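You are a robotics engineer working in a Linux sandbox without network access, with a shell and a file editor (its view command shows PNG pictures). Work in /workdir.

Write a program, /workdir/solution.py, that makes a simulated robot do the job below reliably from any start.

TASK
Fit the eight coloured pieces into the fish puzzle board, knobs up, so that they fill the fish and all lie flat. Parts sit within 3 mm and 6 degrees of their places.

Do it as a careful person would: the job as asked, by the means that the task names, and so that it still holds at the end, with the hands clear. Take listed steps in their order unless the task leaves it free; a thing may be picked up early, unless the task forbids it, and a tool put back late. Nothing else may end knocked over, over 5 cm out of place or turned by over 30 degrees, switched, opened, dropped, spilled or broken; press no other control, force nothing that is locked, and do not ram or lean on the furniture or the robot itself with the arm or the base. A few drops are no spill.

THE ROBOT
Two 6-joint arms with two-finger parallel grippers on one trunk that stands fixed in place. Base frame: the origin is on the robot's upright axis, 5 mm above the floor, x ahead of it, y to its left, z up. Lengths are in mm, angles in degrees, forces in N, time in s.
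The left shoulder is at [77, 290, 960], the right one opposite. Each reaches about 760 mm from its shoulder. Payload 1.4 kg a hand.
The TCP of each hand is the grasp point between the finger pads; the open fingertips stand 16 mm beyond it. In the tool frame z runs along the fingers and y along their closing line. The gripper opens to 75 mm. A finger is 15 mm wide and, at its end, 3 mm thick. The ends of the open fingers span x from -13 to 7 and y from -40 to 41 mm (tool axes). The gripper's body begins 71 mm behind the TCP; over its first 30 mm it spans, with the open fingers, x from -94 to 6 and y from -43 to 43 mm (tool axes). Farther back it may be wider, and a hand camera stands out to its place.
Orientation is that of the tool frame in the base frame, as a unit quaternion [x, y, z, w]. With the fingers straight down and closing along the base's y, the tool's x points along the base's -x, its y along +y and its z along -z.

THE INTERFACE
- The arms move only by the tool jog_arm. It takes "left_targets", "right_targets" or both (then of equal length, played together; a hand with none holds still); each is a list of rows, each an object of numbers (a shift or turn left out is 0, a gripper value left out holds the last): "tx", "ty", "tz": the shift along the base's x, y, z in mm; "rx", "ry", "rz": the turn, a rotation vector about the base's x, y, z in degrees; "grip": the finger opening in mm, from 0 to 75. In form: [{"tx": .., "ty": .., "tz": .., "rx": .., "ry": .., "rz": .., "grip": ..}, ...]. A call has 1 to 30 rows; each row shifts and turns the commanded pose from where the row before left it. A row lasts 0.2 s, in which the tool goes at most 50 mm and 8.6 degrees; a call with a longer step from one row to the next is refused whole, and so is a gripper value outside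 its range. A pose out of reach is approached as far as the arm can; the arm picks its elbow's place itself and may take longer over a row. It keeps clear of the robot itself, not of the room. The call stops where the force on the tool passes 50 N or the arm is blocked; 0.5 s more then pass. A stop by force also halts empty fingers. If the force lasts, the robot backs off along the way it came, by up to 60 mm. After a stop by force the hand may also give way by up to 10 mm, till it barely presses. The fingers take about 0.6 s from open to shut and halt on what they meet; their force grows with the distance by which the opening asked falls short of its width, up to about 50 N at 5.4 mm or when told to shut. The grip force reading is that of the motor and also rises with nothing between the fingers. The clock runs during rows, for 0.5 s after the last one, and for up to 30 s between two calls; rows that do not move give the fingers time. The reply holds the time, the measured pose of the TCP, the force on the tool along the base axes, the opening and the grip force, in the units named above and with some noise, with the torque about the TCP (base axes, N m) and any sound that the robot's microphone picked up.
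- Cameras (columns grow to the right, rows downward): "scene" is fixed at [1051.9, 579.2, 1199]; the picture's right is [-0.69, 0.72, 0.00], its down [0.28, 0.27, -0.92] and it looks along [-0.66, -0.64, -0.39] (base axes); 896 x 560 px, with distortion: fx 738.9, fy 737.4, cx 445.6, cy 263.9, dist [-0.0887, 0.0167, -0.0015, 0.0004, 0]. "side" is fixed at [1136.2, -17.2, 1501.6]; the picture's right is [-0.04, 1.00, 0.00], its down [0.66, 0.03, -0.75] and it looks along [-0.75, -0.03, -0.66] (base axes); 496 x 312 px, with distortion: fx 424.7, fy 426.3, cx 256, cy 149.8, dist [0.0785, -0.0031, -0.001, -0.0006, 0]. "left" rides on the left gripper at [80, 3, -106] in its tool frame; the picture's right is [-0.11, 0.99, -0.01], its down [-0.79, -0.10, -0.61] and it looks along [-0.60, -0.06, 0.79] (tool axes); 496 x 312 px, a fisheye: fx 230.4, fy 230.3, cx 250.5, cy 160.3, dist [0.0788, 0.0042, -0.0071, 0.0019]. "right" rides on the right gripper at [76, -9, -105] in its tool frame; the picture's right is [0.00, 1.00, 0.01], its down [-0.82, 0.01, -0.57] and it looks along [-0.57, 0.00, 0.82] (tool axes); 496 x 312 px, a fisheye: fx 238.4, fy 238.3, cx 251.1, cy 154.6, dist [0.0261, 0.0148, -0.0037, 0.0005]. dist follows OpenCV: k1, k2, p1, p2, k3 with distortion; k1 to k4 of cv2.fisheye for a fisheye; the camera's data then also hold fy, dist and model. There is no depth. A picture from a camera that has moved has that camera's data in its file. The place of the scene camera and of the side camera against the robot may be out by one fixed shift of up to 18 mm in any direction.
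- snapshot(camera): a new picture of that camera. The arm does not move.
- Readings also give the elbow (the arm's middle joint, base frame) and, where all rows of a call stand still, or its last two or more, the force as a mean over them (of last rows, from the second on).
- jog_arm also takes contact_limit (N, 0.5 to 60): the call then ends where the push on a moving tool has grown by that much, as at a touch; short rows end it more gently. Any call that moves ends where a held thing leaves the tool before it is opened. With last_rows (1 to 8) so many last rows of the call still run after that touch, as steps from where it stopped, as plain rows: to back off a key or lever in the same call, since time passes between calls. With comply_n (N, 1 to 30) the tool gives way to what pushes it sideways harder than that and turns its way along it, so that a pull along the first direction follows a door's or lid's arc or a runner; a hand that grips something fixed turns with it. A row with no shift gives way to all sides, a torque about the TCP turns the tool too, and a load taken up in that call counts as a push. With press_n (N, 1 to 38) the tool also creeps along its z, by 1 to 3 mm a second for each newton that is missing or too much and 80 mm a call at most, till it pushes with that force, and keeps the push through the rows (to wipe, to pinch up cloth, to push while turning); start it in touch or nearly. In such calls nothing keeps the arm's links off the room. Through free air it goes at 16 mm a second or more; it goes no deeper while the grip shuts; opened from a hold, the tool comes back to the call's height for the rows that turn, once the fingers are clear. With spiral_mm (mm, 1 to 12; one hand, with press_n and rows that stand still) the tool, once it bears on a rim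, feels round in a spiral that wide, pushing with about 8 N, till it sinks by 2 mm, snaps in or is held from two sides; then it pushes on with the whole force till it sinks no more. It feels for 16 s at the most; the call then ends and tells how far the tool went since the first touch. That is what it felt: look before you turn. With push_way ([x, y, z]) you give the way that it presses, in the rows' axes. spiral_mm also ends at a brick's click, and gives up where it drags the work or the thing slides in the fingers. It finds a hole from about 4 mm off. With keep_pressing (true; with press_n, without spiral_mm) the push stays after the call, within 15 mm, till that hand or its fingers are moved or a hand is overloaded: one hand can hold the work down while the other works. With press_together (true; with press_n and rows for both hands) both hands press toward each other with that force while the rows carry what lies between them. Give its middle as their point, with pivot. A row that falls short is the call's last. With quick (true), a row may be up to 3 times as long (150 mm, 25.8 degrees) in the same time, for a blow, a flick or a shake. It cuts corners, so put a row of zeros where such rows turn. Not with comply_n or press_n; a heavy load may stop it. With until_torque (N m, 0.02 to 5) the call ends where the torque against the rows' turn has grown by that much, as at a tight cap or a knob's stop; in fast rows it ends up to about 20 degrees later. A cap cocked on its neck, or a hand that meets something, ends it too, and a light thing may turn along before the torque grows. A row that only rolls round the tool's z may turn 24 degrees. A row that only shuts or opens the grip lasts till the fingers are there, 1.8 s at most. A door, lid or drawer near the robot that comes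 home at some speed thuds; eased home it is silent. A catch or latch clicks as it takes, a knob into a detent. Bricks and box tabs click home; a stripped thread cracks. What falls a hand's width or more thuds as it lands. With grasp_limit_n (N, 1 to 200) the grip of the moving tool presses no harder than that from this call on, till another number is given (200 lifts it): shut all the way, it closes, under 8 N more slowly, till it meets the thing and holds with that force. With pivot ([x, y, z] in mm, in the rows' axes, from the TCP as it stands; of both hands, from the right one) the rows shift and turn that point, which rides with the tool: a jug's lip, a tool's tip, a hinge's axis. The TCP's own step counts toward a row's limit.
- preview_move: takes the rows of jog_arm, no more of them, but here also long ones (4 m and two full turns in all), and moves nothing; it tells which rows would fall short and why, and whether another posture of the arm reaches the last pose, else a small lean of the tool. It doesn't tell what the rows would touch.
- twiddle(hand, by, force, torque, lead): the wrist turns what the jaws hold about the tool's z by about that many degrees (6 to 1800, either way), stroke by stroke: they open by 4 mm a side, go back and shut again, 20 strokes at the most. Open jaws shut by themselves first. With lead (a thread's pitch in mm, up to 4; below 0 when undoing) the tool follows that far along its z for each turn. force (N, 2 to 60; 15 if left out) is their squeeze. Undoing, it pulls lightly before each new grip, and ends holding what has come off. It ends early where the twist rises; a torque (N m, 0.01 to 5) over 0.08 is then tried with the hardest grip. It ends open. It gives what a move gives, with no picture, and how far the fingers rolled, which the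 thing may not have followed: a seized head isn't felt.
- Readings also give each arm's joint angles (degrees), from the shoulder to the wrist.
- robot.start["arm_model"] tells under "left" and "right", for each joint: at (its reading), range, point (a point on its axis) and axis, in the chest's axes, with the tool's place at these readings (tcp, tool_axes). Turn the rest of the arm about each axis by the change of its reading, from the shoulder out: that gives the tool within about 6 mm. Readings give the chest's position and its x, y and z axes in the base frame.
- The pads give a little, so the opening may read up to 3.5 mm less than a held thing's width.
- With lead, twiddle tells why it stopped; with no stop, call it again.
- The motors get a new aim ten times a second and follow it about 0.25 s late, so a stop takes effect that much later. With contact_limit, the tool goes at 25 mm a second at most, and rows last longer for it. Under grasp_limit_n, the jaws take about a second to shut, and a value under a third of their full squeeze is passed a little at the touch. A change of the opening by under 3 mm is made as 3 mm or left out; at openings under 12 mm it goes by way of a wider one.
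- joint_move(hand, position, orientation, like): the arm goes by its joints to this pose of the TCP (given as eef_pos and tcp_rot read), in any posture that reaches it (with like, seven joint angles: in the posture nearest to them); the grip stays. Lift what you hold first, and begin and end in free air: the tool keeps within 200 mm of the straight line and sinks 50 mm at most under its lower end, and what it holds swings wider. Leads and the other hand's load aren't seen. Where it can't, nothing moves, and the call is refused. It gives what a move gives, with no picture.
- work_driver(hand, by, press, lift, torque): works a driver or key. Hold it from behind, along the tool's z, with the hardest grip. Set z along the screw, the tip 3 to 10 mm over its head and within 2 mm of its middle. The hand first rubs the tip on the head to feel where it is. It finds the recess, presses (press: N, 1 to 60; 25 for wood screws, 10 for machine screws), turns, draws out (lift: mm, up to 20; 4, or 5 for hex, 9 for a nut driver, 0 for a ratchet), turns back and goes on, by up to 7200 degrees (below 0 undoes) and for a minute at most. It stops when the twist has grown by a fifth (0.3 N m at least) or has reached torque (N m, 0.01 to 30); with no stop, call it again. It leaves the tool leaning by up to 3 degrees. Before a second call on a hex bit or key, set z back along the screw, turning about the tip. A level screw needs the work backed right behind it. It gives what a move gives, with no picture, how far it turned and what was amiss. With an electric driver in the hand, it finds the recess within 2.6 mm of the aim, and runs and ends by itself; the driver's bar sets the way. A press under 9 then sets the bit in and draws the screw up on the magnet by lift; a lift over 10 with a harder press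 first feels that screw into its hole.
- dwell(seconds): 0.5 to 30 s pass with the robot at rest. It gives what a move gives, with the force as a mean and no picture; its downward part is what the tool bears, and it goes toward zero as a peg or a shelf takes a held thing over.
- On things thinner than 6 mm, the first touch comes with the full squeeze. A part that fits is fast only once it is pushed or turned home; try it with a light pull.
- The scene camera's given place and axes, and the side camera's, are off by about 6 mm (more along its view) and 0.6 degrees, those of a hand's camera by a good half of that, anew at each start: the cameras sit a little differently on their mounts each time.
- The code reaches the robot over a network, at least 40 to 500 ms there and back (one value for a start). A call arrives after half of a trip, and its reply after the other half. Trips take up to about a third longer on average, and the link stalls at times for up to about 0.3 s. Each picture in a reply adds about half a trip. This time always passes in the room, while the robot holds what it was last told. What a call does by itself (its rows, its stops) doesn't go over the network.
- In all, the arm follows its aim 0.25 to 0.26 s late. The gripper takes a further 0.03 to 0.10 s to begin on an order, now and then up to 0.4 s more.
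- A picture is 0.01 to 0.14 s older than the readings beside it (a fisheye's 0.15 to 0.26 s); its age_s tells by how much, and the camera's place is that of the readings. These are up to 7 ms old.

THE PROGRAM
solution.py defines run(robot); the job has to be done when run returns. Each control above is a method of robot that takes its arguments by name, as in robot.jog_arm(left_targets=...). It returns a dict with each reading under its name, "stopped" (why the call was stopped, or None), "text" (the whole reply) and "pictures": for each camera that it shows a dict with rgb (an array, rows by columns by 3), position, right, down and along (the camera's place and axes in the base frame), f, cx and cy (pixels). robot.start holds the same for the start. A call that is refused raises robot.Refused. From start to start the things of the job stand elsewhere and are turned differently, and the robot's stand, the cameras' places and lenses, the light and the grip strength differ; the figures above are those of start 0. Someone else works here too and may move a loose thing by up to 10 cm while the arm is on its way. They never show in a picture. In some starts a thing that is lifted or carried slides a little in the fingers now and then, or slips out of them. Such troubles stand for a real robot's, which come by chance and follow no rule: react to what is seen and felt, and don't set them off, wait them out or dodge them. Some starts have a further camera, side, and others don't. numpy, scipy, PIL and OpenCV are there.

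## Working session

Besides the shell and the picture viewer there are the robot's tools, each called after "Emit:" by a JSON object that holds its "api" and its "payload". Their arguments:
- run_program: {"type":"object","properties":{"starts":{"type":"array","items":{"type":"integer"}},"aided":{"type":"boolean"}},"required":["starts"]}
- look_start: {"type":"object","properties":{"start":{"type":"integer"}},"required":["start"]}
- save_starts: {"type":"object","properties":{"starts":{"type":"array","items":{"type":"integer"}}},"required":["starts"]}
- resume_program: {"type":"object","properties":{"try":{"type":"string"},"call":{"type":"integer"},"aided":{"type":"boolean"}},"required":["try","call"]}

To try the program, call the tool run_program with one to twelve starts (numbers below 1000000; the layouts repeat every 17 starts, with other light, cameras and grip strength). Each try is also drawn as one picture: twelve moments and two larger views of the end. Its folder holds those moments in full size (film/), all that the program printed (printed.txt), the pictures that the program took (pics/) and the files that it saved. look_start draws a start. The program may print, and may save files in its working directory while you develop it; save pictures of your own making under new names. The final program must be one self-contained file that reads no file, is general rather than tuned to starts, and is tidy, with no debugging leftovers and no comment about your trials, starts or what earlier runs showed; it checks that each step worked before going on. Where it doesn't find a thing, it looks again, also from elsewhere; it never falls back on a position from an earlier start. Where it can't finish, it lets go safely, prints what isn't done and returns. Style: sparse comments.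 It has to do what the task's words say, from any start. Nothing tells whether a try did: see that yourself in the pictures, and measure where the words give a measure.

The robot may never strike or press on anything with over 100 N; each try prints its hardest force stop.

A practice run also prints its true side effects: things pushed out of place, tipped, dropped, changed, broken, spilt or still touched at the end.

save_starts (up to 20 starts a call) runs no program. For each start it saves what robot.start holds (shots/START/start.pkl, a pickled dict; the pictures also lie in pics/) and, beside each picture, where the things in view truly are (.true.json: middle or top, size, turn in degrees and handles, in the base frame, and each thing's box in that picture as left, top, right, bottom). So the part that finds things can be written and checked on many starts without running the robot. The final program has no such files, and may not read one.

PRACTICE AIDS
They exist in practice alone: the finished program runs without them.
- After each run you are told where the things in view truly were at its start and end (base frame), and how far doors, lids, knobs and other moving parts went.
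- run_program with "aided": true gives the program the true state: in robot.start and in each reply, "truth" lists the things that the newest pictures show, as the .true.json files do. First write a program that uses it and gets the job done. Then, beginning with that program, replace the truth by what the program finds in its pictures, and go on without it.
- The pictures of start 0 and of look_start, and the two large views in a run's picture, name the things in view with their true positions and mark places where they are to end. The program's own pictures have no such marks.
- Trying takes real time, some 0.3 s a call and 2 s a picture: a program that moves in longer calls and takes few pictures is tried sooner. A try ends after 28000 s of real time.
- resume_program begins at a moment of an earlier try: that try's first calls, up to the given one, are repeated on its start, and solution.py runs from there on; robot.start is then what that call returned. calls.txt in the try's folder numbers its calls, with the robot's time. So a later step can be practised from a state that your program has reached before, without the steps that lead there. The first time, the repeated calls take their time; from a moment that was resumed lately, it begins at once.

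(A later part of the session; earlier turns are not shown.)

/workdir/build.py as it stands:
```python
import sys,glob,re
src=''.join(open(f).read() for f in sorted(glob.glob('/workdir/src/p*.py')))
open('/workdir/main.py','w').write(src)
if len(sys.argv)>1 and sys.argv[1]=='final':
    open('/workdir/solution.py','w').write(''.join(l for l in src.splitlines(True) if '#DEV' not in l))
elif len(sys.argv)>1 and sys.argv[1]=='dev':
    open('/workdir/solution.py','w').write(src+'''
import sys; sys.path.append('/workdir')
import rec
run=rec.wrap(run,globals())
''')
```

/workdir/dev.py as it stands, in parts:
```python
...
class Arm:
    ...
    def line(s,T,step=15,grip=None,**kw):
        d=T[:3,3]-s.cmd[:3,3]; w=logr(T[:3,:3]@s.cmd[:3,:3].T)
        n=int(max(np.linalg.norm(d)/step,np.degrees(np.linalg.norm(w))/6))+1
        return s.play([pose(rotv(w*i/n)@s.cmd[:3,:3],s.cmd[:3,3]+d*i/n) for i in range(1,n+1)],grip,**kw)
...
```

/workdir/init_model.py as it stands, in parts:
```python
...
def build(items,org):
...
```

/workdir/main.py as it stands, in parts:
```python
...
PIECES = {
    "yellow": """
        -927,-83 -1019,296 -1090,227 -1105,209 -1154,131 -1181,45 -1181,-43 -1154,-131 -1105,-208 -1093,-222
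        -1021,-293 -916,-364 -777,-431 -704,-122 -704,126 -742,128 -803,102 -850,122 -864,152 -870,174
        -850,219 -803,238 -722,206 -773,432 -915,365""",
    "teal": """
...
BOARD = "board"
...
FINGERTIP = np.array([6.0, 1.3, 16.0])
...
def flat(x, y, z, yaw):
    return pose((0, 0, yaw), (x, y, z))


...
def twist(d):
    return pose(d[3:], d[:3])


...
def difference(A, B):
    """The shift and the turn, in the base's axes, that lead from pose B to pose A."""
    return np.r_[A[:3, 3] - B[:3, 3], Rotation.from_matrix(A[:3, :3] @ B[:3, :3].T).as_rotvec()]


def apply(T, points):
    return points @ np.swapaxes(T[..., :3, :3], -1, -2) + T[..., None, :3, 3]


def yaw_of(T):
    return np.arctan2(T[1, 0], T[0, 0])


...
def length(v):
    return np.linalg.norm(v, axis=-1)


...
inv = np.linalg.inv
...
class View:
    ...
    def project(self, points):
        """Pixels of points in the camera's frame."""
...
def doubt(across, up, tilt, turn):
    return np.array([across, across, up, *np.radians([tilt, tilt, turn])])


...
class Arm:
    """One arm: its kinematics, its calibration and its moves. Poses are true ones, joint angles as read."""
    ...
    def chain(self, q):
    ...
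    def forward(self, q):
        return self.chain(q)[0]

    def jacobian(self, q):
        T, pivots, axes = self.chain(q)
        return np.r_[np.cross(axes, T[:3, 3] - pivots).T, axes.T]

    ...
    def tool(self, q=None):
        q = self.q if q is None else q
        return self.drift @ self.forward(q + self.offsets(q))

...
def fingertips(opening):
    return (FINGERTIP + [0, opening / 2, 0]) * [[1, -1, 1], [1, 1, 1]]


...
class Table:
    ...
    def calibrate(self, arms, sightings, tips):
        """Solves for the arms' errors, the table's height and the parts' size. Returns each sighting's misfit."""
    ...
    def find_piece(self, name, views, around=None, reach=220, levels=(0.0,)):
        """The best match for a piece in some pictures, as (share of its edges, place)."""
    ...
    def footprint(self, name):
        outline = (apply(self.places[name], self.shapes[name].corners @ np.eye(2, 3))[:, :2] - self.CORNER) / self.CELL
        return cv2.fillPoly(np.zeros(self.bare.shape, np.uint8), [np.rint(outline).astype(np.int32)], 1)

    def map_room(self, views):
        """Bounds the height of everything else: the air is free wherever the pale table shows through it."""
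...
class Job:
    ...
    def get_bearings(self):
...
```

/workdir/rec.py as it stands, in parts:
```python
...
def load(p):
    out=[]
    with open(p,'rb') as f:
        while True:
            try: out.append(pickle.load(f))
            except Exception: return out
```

```bash
cd /workdir
cat >> rec.py <<'EOF'
class Replay:
    class Refused(Exception): pass
    def __init__(s,run): s.C=load(f'/workdir/runs/{run}/calls.pkl'); s.start=s.C[0][2]; s.n=0
    def __getattr__(s,name):
        def call(**kw):
            s.n+=1; c=s.C[s.n]; assert c[0]==name,(s.n,c[0],name); return c[2]
        return call
def truth(run):
    import json,glob
    i=int(run.split('start')[1])%17; T={}
    for f in glob.glob(f'/workdir/shots/{i}/pics/*.true.json')+glob.glob(f'/workdir/shots/{i+17}/pics/*.true.json'):
        t=json.load(open(f)); t=t if isinstance(t,list) else t['things']
        for x in t: T['board' if 'board' in x['name'] else x['name'].replace(' puzzle piece','')]=x
    return T
EOF
cat > t3.py <<'EOF'
import main,rec,sys,time
from main import *
main.trace=lambda *a: print(*a) if a[0]=='second' or isinstance(a[0],Exception) else None
ims=[];tp=[]
for run in [f'012_start{i}' for i in (0,1,4,15,16,27)]:
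    R=rec.Replay(run); j=Job(R); j.get_bearings(); T=rec.truth(run); t=j.table; views,sight,tips=j.dbg
    print(run,'size',T['board']['size'],t.scale*280,T['board']['foot_top_z'])
    e=[a.errors.copy() for a in j.arms]
    for a in j.arms: print('  ',np.degrees(a.errors[:6]),a.errors[6:9],np.degrees(a.errors[9:]))
    t.calibrate(j.arms,sight,[]); print('   no tips',t.scale*280,*[a.given_mount[:3,:3]@(a.errors-x)[6:9] for a,x in zip(j.arms,e)])
    t.calibrate(j.arms,sight,tips)
    for v,uv in tips:
        im=cv2.resize(np.max([w.rgb for w in views[v.arm]],0),None,fx=2,fy=2)
        for p in uv: cv2.circle(im,np.rint(p*2+.5).astype(int),1,(255,0,0),-1)
        tp.append(im[240:400,340:660])
    V=views[j.arms[0]]+views[j.arms[1]]
    for v in V: v.pose=v.arm.tool(v.q)@v.arm.mount
    t0=time.time(); s=''
    for n in PIECES:
        sh,P=t.find_piece(n,V[:6]+V[12:18])
        if P is None: s+=f' {n} NONE'; continue
        t.places[n]=P; s+=' %s %.2f %.0f/%.0f'%(n,sh,length(P[:2,3]-T[n]['centre'][:2]),(np.degrees(yaw_of(P))-T[n]['yaw']+180)%360-180)
    t1=time.time(); t.map_room(V); print(s,'time %.1f %.1f'%(t1-t0,time.time()-t1))
    im=np.dstack([t.heights*1.5,t.bare*90,t.bare*0]).astype(np.uint8)
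    for n in t.places: im[t.footprint(n)>0,2]=255
    im=cv2.resize(im,None,fx=3,fy=3,interpolation=0)
    for n,x in T.items():
        if n.endswith('carton'):
            b=cv2.boxPoints((x['centre'][:2],x['size'][:2],x['yaw'])); cv2.polylines(im,[np.int32(((b-t.CORNER)/8+.5)*3)],True,(255,255,255))
    ims.append(im)
cv2.imwrite('my/b.png',np.hstack(ims)[...,::-1]); cv2.imwrite('my/c.png',np.vstack([np.hstack(tp[:6]),np.hstack(tp[6:12])])[...,::-1])
EOF
python t3.py
```

```text
second 739.03699904675 0.9552119891342581 [ 557.   -130.09  739.04] [1.63 2.85 3.87 1.51 2.41 1.39 3.06 1.93 2.09 2.91 2.2  0.74 1.61 2.08 2.01 2.92 2.88 3.81 3.08]
012_start0 size [267.0, 183.0, 21.0] 267.45935695759226 [745.0, 766.0]
   [ 1.15  1.05 -1.01 -2.33 -1.72 -1.44] [ 1.51  1.17 -3.1 ] [-0.17 -0.36 -0.15  1.27]
   [-2.31  0.71  0.12  2.04  0.77 -1.23] [ 0.61 -0.52  1.03] [-0.58  0.79 -0.05  0.25]
   no tips 266.1450080979443 [ 1.48 -0.7   0.22] [-1.44  2.61  0.86]
 yellow 0.85 33/-3 teal 0.86 15/-2 white 0.65 25/-2 orange 0.91 5/-3 blue 0.93 28/-2 red 0.95 26/-3 green 0.94 33/-2 purple 0.88 7/-2 time 14.0 1.0
second 753.4424733028991 0.994544025847198 [ 504.11 -191.6   753.44] [1.75 1.49 3.28 1.93 0.65 2.06 1.33 0.68 1.93 1.75 1.59 2.77 0.48 1.47 1.84 1.85 1.56 1.57 2.25 1.16 1.75 0.98 1.58]
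012_start1 size [279.0, 192.0, 22.0] 278.47232723721544 [755.0, 777.0]
   [-0.03  0.3  -0.6  -2.46 -0.64  1.77] [-2.69 -3.73  2.41] [-0.08  0.35  0.1   1.03]
   [-1.03  0.09 -0.38 -1.13 -0.82 -2.47] [-1.82 -3.63  3.4 ] [-0.43  0.35  0.16  0.36]
   no tips 278.78095899256397 [-1.63  1.93 -4.97] [-0.72  0.15 -2.43]
 yellow 0.92 13/-0 teal 0.87 9/-0 white 0.88 16/-1 orange 0.87 7/-1 blue 0.96 18/-1 red 0.93 3/-1 green 0.90 23/-0 purple 0.91 27/-2 time 11.0 1.0
second 737.9989236700045 1.0530040617838408 [ 371.22 -181.13  738.  ] [ 2.06  3.32  2.52  3.73 23.74 20.38  3.98  1.94  2.94  2.82  2.59  5.74  5.54  1.16  2.49  1.67  2.06  1.47]
012_start4 size [293.0, 201.0, 23.0] 294.8411372994754 [747.0, 770.0]
   [-0.22 -0.79  2.67 -4.02 -0.19  3.22] [ 2.34 -0.61  2.26] [-0.35  0.35  0.06  1.85]
   [-0.27  0.15  0.95 -2.62  0.77  0.62] [5.8  0.78 3.06] [-0.79  0.39 -0.16  2.15]
   no tips 294.86750087187727 [-0.8  -0.22 -0.71] [-1.05  0.4  -4.57]
 yellow 0.96 8/1 teal 0.83 11/-0 white 0.92 20/0 orange 0.90 13/-1 blue 0.91 19/1 red 0.95 5/-0 green 0.95 10/0 purple 0.86 20/0 time 15.2 1.1
second 732.7937858071971 1.037676161762851 [ 534.07 -282.9   732.79] [1.16 2.03 3.26 2.27 1.11 2.11 1.63 1.19 1.91 2.29 2.35 1.4  1.55 2.2  1.62 1.08 1.26 4.01 2.62 2.27 1.22 1.3  2.74]
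012_start15 size [291.0, 199.0, 23.0] 290.54932529359826 [740.0, 763.0]
   [ 1.14  1.25 -0.94 -1.08  0.02 -0.89] [ 3.27  3.67 -7.05] [-0.25 -0.05  0.02  0.36]
   [-1.09  0.48  0.86  0.57  1.6  -1.31] [ 2.28 -2.24  4.15] [-0.59 -0.07 -0.03  0.79]
   no tips 291.1470269668419 [-0.06  1.53  2.21] [ 0.72 -0.26 -3.8 ]
 yellow 0.92 24/-3 teal 0.89 19/-1 white 0.97 17/-1 orange 0.92 8/-2 blue 0.89 32/-2 red 0.92 21/-2 green 0.84 36/-1 purple 0.94 23/-0 time 15.4 1.1
second 748.3927329293567 1.0456620589606433 [ 562.91 -110.45  748.39] [2.96 2.7  2.78 1.69 5.54 2.36 1.42 0.77 3.51 0.92 3.73 2.64 4.99 2.12 2.7  2.63 1.46 2.07 1.99 2.89 1.81 3.95 1.83]
012_start16 size [296.0, 203.0, 23.0] 292.78537650898016 [752.0, 775.0]
   [-0.17  0.25  0.1  -0.02 -0.16 -4.64] [ 0.8  -1.71 -0.63] [-0.23  0.22  0.03 -0.07]
   [ 0.24 -0.05  0.64 -0.96  0.82  6.64] [-1.31 -3.23 -0.02] [-0.92  0.15  0.17  1.26]
   no tips 292.8153829210367 [-0.74  2.61 -4.15] [-0.98  1.65  0.55]
 yellow 0.87 11/1 teal 0.87 7/0 white 0.80 19/0 orange 0.89 6/0 blue 0.87 11/1 red 0.89 26/-0 green 0.93 14/-0 purple 0.88 35/-1 time 18.0 1.1
second 748.0813111189891 0.9293603531364613 [ 466.44 -148.76  748.08] [ 4.53  1.81  1.87  2.82 28.76  1.88  1.17  0.97  1.23  2.64  2.22  3.33  1.23  1.99  1.88  1.3   1.52  1.47  3.18  1.64  1.83]
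012_start27 size [262.0, 180.0, 21.0] 260.22089887820914 [748.0, 768.0]
   [-1.15 -0.89  1.19 -1.81 -1.79 -0.41] [-3.33  2.25  0.23] [-0.2   0.35  0.37  0.5 ]
   [ 0.21 -0.19 -0.51 -1.87 -1.06 -0.43] [-0.74 -5.02 -1.45] [-0.08  0.49 -0.04  1.35]
   no tips 259.59927365715987 [-0.59  0.23 -0.87] [-2.2   0.39 -4.59]
 yellow 0.87 12/-1 teal 0.86 5/1 white 0.65 23/1 orange 0.85 11/1 blue 0.85 4/1 red 0.89 6/0 green 0.87 18/1 purple 0.94 15/1 time 11.8 1.1
```

View /workdir/my/b.png

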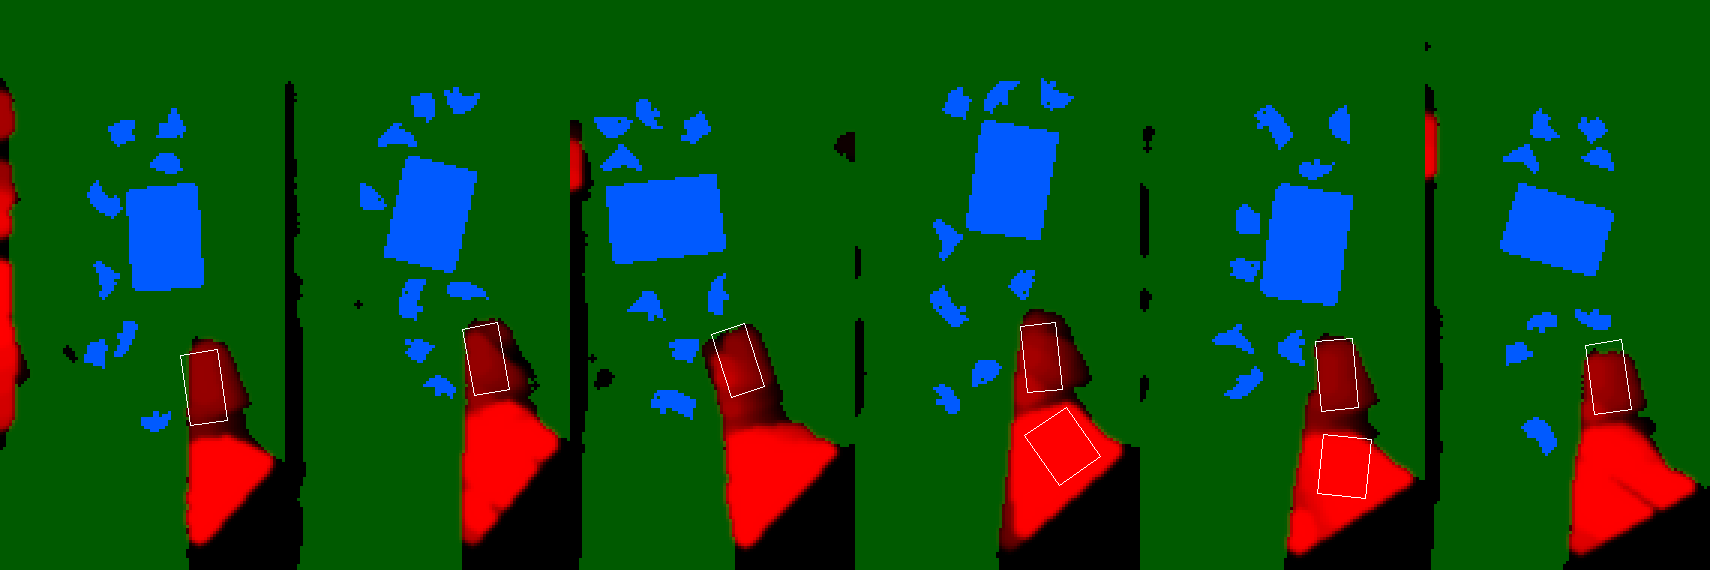

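View /workdir/my/c.png

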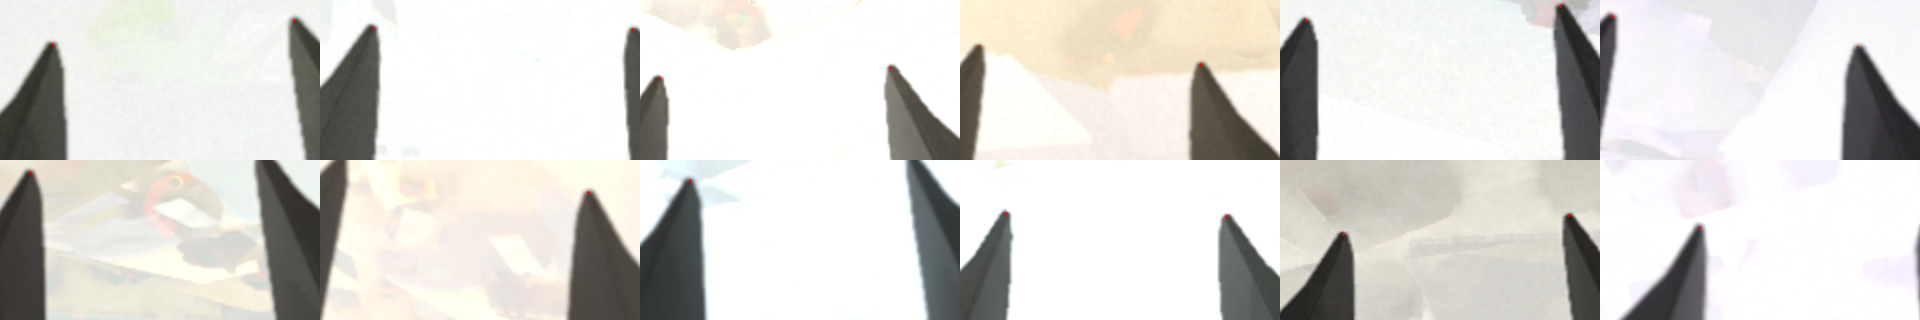

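```bash
cd /workdir && cat > t4.py <<'EOF'
import main,rec,sys,time,pickle,os
from main import *
main.trace=lambda *a: None
main.FINGERTIP[:]=[6.3,1.3,15.2]
if not os.path.exists('cal.pkl'):
    D=[]
    for run in [f'012_start{i}' for i in (0,1,4,15,16,27)]:
        R=rec.Replay(run); j=Job(R)
        ol=Arm.look
        def look(s): v=ol(s); v.aim=s.aim; return v
        Arm.look=look
        j.get_bearings(); Arm.look=ol; T=rec.truth(run); views,sight,tips=j.dbg
        for a in j.arms: a.robot=None
        D.append((j.arms,sight,tips,T['board'],j.table.places[BOARD]))
    pickle.dump(D,open('cal.pkl','wb'))
D=pickle.load(open('cal.pkl','rb'))
def grav(a,q):
    T,pt,ax=a.chain(q)
    ms=[(1,1.47,(pt[1]+pt[2])/2),(2,.98,(pt[2]+pt[3])/2),(3,.47,(pt[3]+pt[4])/2),(4,.4,pt[5]),(5,.7,apply(T,np.array([[-44.,0,-90]]))[0])]
    return np.array([sum(np.cross(c-pt[i],[0,0,-9.81e-3*m])@ax[i] for j,m,c in ms if j>=i) for i in range(6)])
for mode in sys.argv[1:]:
  print('mode',mode); E=[]
  for arms,sight,tips,tb,B in D:
    first=np.r_[B[:2,3],750,yaw_of(B),1,np.zeros(60)]
    sp=np.r_[np.radians([1.8]*6),doubt(3,3,.4,.4),np.radians([1e-4,.1,.1,1,1,1])*('g' in mode)+1e-9,np.radians([.2]*6)*('b' in mode)+1e-9,np.radians([.5]*6)*('s' in mode or 'l' in mode)+1e-9]
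    spread=np.r_[100,100,20,1,.05,sp,sp]
    if 't' in mode: first[:5]=*tb['centre'][:2],tb['foot_top_z'][0],np.radians(tb['yaw']),tb['size'][0]/280; spread[:5]=.4,.4,.4,.005,.001
    W=[];F=[]
    for v,seen in sight:
        J=v.arm.jacobian(v.q); J[:3]+=np.cross(J[3:].T,B[:3,3]-v.arm.tool(v.q)[:3,3]).T
        blur=doubt(.4,.4,.15,.1)*max(1,length(seen[:3,3])/280)**2
        W.append(inv(np.linalg.cholesky(J@J.T*np.radians(.15)**2+np.diag(blur**2)))); g=grav(v.arm,v.q)
        F.append(np.array([g,np.clip(np.degrees(v.aim-v.q)/[.2,.8,.5,.5,.4,.4],-1,1),np.tanh(g*20) if 's' in mode else v.q-np.radians([20,30,90,60,90,0])]))
    def mis(x):
        x=first+x*spread; e=x[5:].reshape(2,-1); G=np.diag([x[4]]*3+[1]); Gi=inv(G); Bp=flat(*x[:4])
        for a,ee in zip(arms,e): a.e=ee; a.mount=a.given_mount@twist(ee[6:12])
        return np.array([w@difference(v.arm.forward(v.q+v.arm.e[:6]+(v.arm.e[12:].reshape(3,6)*f).sum(0))@v.arm.mount@G@s@Gi,Bp) for w,f,(v,s) in zip(W,F,sight)])
    def res(x): return np.concatenate([x,mis(x).ravel()]+[(v.project(apply(inv(v.arm.mount),fingertips(75)))-uv).ravel()/.5 for v,uv in tips])
    x=least_squares(res,np.zeros(65),loss='cauchy',f_scale=3,max_nfev=30,ftol=1e-4) if 0 else least_squares(res,np.zeros(65),loss='soft_l1',f_scale=1.5,max_nfev=30,ftol=1e-4)
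    s=first+x.x*spread; m=mis(x.x); E+=[a.e for a in arms]
    print('  scale err %.2f%% z %.1f misfit %.2f'%((s[4]*280/tb['size'][0]-1)*100,s[2]-tb['foot_top_z'][0],np.median(length(m))),end=';')
  E=np.array(E); print('\n  mount',E[:,6:9].mean(0),np.degrees(E[:,9:12].mean(0)),'\n  ',np.degrees(E[:,12:].mean(0)),'\n  ',np.degrees(E[:,12:].std(0)))
EOF
python t4.py g >/tmp/a.txt; (python t4.py gb gbs gbl >>/tmp/a.txt &  python t4.py gbt gblt > /tmp/b.txt; wait); cat /tmp/a.txt /tmp/b.txt
cat > t5.py <<'EOF'
import rec,numpy as np,cv2
im=np.full((1200,1800,3),255,np.uint8)
for r,i in enumerate((0,1,4,15,16,27)):
    D=rec.load(f'runs/012_start{i}/views.pkl'); A,dq,got=[np.degrees([d[k] for d in D]) for k in('A','dq','got')]
    for j in range(6):
        x0,y0=j*300+10,r*200+180; sx=280/[2.4,4.5,3,3,3,3][j]
        cv2.line(im,(x0,y0),(x0+280,y0),(0,0,0)); cv2.line(im,(x0,y0-60),(x0+280,y0-60),(200,200,200)); cv2.line(im,(x0,y0-120),(x0+280,y0-120),(200,200,200))
        for t in np.arange(0,280/sx,1): cv2.line(im,(int(x0+t*sx),y0),(int(x0+t*sx),y0-170),(200,200,200))
        for a,d,g in zip(A[:,j],dq[:,j],got[:,j]): cv2.circle(im,(int(x0+abs(a)*sx),int(y0-g*np.sign(a)*120)),int(2+abs(d)*4),(0,0,255) if a>0 else (255,0,0),1,cv2.LINE_AA)
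cv2.imwrite('my/b.png',im)
EOF
python t5.py
```

```text
mode g
  scale err 0.31% z -5.9 misfit 2.17;  scale err -0.12% z -1.3 misfit 1.53;  scale err 0.66% z -8.7 misfit 2.50;  scale err -0.13% z -5.8 misfit 1.76;  scale err -0.98% z -1.9 misfit 2.52;  scale err -0.66% z 2.2 misfit 1.85;
  mount [ 0.5  -0.9  -0.15] [-0.41  0.27  0.05] 
   [-0.    0.06  0.01  0.61  0.34  0.   -0.    0.   -0.    0.   -0.    0.    0.   -0.    0.    0.    0.    0.  ] 
   [0.   0.05 0.02 0.48 0.39 0.   0.   0.   0.   0.   0.   0.   0.   0.   0.   0.   0.   0.  ]
mode gb
  scale err 0.30% z -5.2 misfit 1.74;  scale err -0.15% z -0.9 misfit 1.47;  scale err 0.49% z -4.3 misfit 1.93;  scale err -0.18% z -7.0 misfit 1.22;  scale err -0.84% z -3.8 misfit 2.02;  scale err -0.64% z 3.2 misfit 1.75;
  mount [ 0.48 -0.85 -0.25] [-0.39  0.27  0.06] 
   [-0.    0.08  0.01  0.53  0.29  0.   -0.13 -0.07  0.05 -0.01 -0.05 -0.14 -0.   -0.   -0.   -0.   -0.    0.  ] 
   [0.   0.04 0.02 0.36 0.32 0.   0.03 0.06 0.05 0.13 0.06 0.15 0.   0.   0.   0.   0.   0.  ]
mode gbs
  scale err 0.28% z -5.6 misfit 1.75;  scale err -0.12% z -1.8 misfit 1.38;  scale err 0.50% z -5.1 misfit 1.83;  scale err -0.14% z -7.2 misfit 1.28;  scale err -0.93% z -3.8 misfit 1.95;  scale err -0.64% z 2.7 misfit 1.73;
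  mount [ 0.49 -0.9  -0.23] [-0.41  0.26  0.06] 
   [-0.    0.07  0.01  0.41  0.09 -0.   -0.13 -0.07  0.06 -0.01 -0.03 -0.14  0.   -0.03  0.    0.05  0.08 -0.  ] 
   [0.   0.04 0.02 0.37 0.23 0.   0.03 0.06 0.05 0.14 0.05 0.14 0.   0.05 0.05 0.22 0.09 0.  ]
mode gbl
  scale err 0.39% z -4.2 misfit 1.79;  scale err -0.00% z -0.6 misfit 1.48;  scale err 0.76% z -3.2 misfit 2.06;  scale err -0.19% z -5.6 misfit 1.28;  scale err -0.79% z -3.0 misfit 1.77;  scale err -0.63% z 4.4 misfit 1.64;
  mount [ 0.46 -0.84 -0.29] [-0.39  0.27  0.06] 
   [-0.    0.07  0.    0.47  0.23  0.   -0.12 -0.07  0.04  0.   -0.04 -0.12  0.11  0.24  0.11 -0.12 -0.09 -0.03] 
   [0.   0.04 0.02 0.35 0.25 0.   0.03 0.06 0.05 0.12 0.05 0.12 0.22 0.15 0.27 0.19 0.1  0.16]
mode gbt
  scale err 0.01% z -0.1 misfit 2.54;  scale err -0.24% z 0.1 misfit 1.63;  scale err -0.00% z 0.0 misfit 2.18;  scale err -0.04% z -0.2 misfit 1.79;  scale err -0.27% z -0.1 misfit 2.15;  scale err -0.27% z 0.1 misfit 1.91;
  mount [ 0.34 -0.92 -0.51] [-0.42  0.32  0.07] 
   [ 0.    0.1   0.01  0.48  0.48  0.   -0.12 -0.06  0.05 -0.01 -0.04 -0.12 -0.    0.   -0.    0.   -0.    0.  ] 
   [0.   0.08 0.02 0.42 0.81 0.   0.06 0.07 0.04 0.13 0.06 0.16 0.   0.   0.   0.   0.   0.  ]
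mode gblt
  scale err -0.00% z -0.1 misfit 2.38;  scale err -0.12% z 0.1 misfit 1.62;  scale err 0.02% z 0.1 misfit 2.14;  scale err -0.03% z -0.1 misfit 1.54;  scale err -0.11% z -0.1 misfit 1.86;  scale err -0.15% z 0.1 misfit 1.93;
  mount [ 0.3  -0.94 -0.51] [-0.42  0.33  0.07] 
   [ 0.    0.08  0.01  0.38  0.32  0.   -0.12 -0.07  0.03  0.01 -0.03 -0.09  0.29  0.35  0.11 -0.17 -0.13 -0.  ] 
   [0.   0.05 0.02 0.4  0.4  0.   0.03 0.07 0.05 0.14 0.05 0.17 0.44 0.28 0.45 0.24 0.15 0.24]
```

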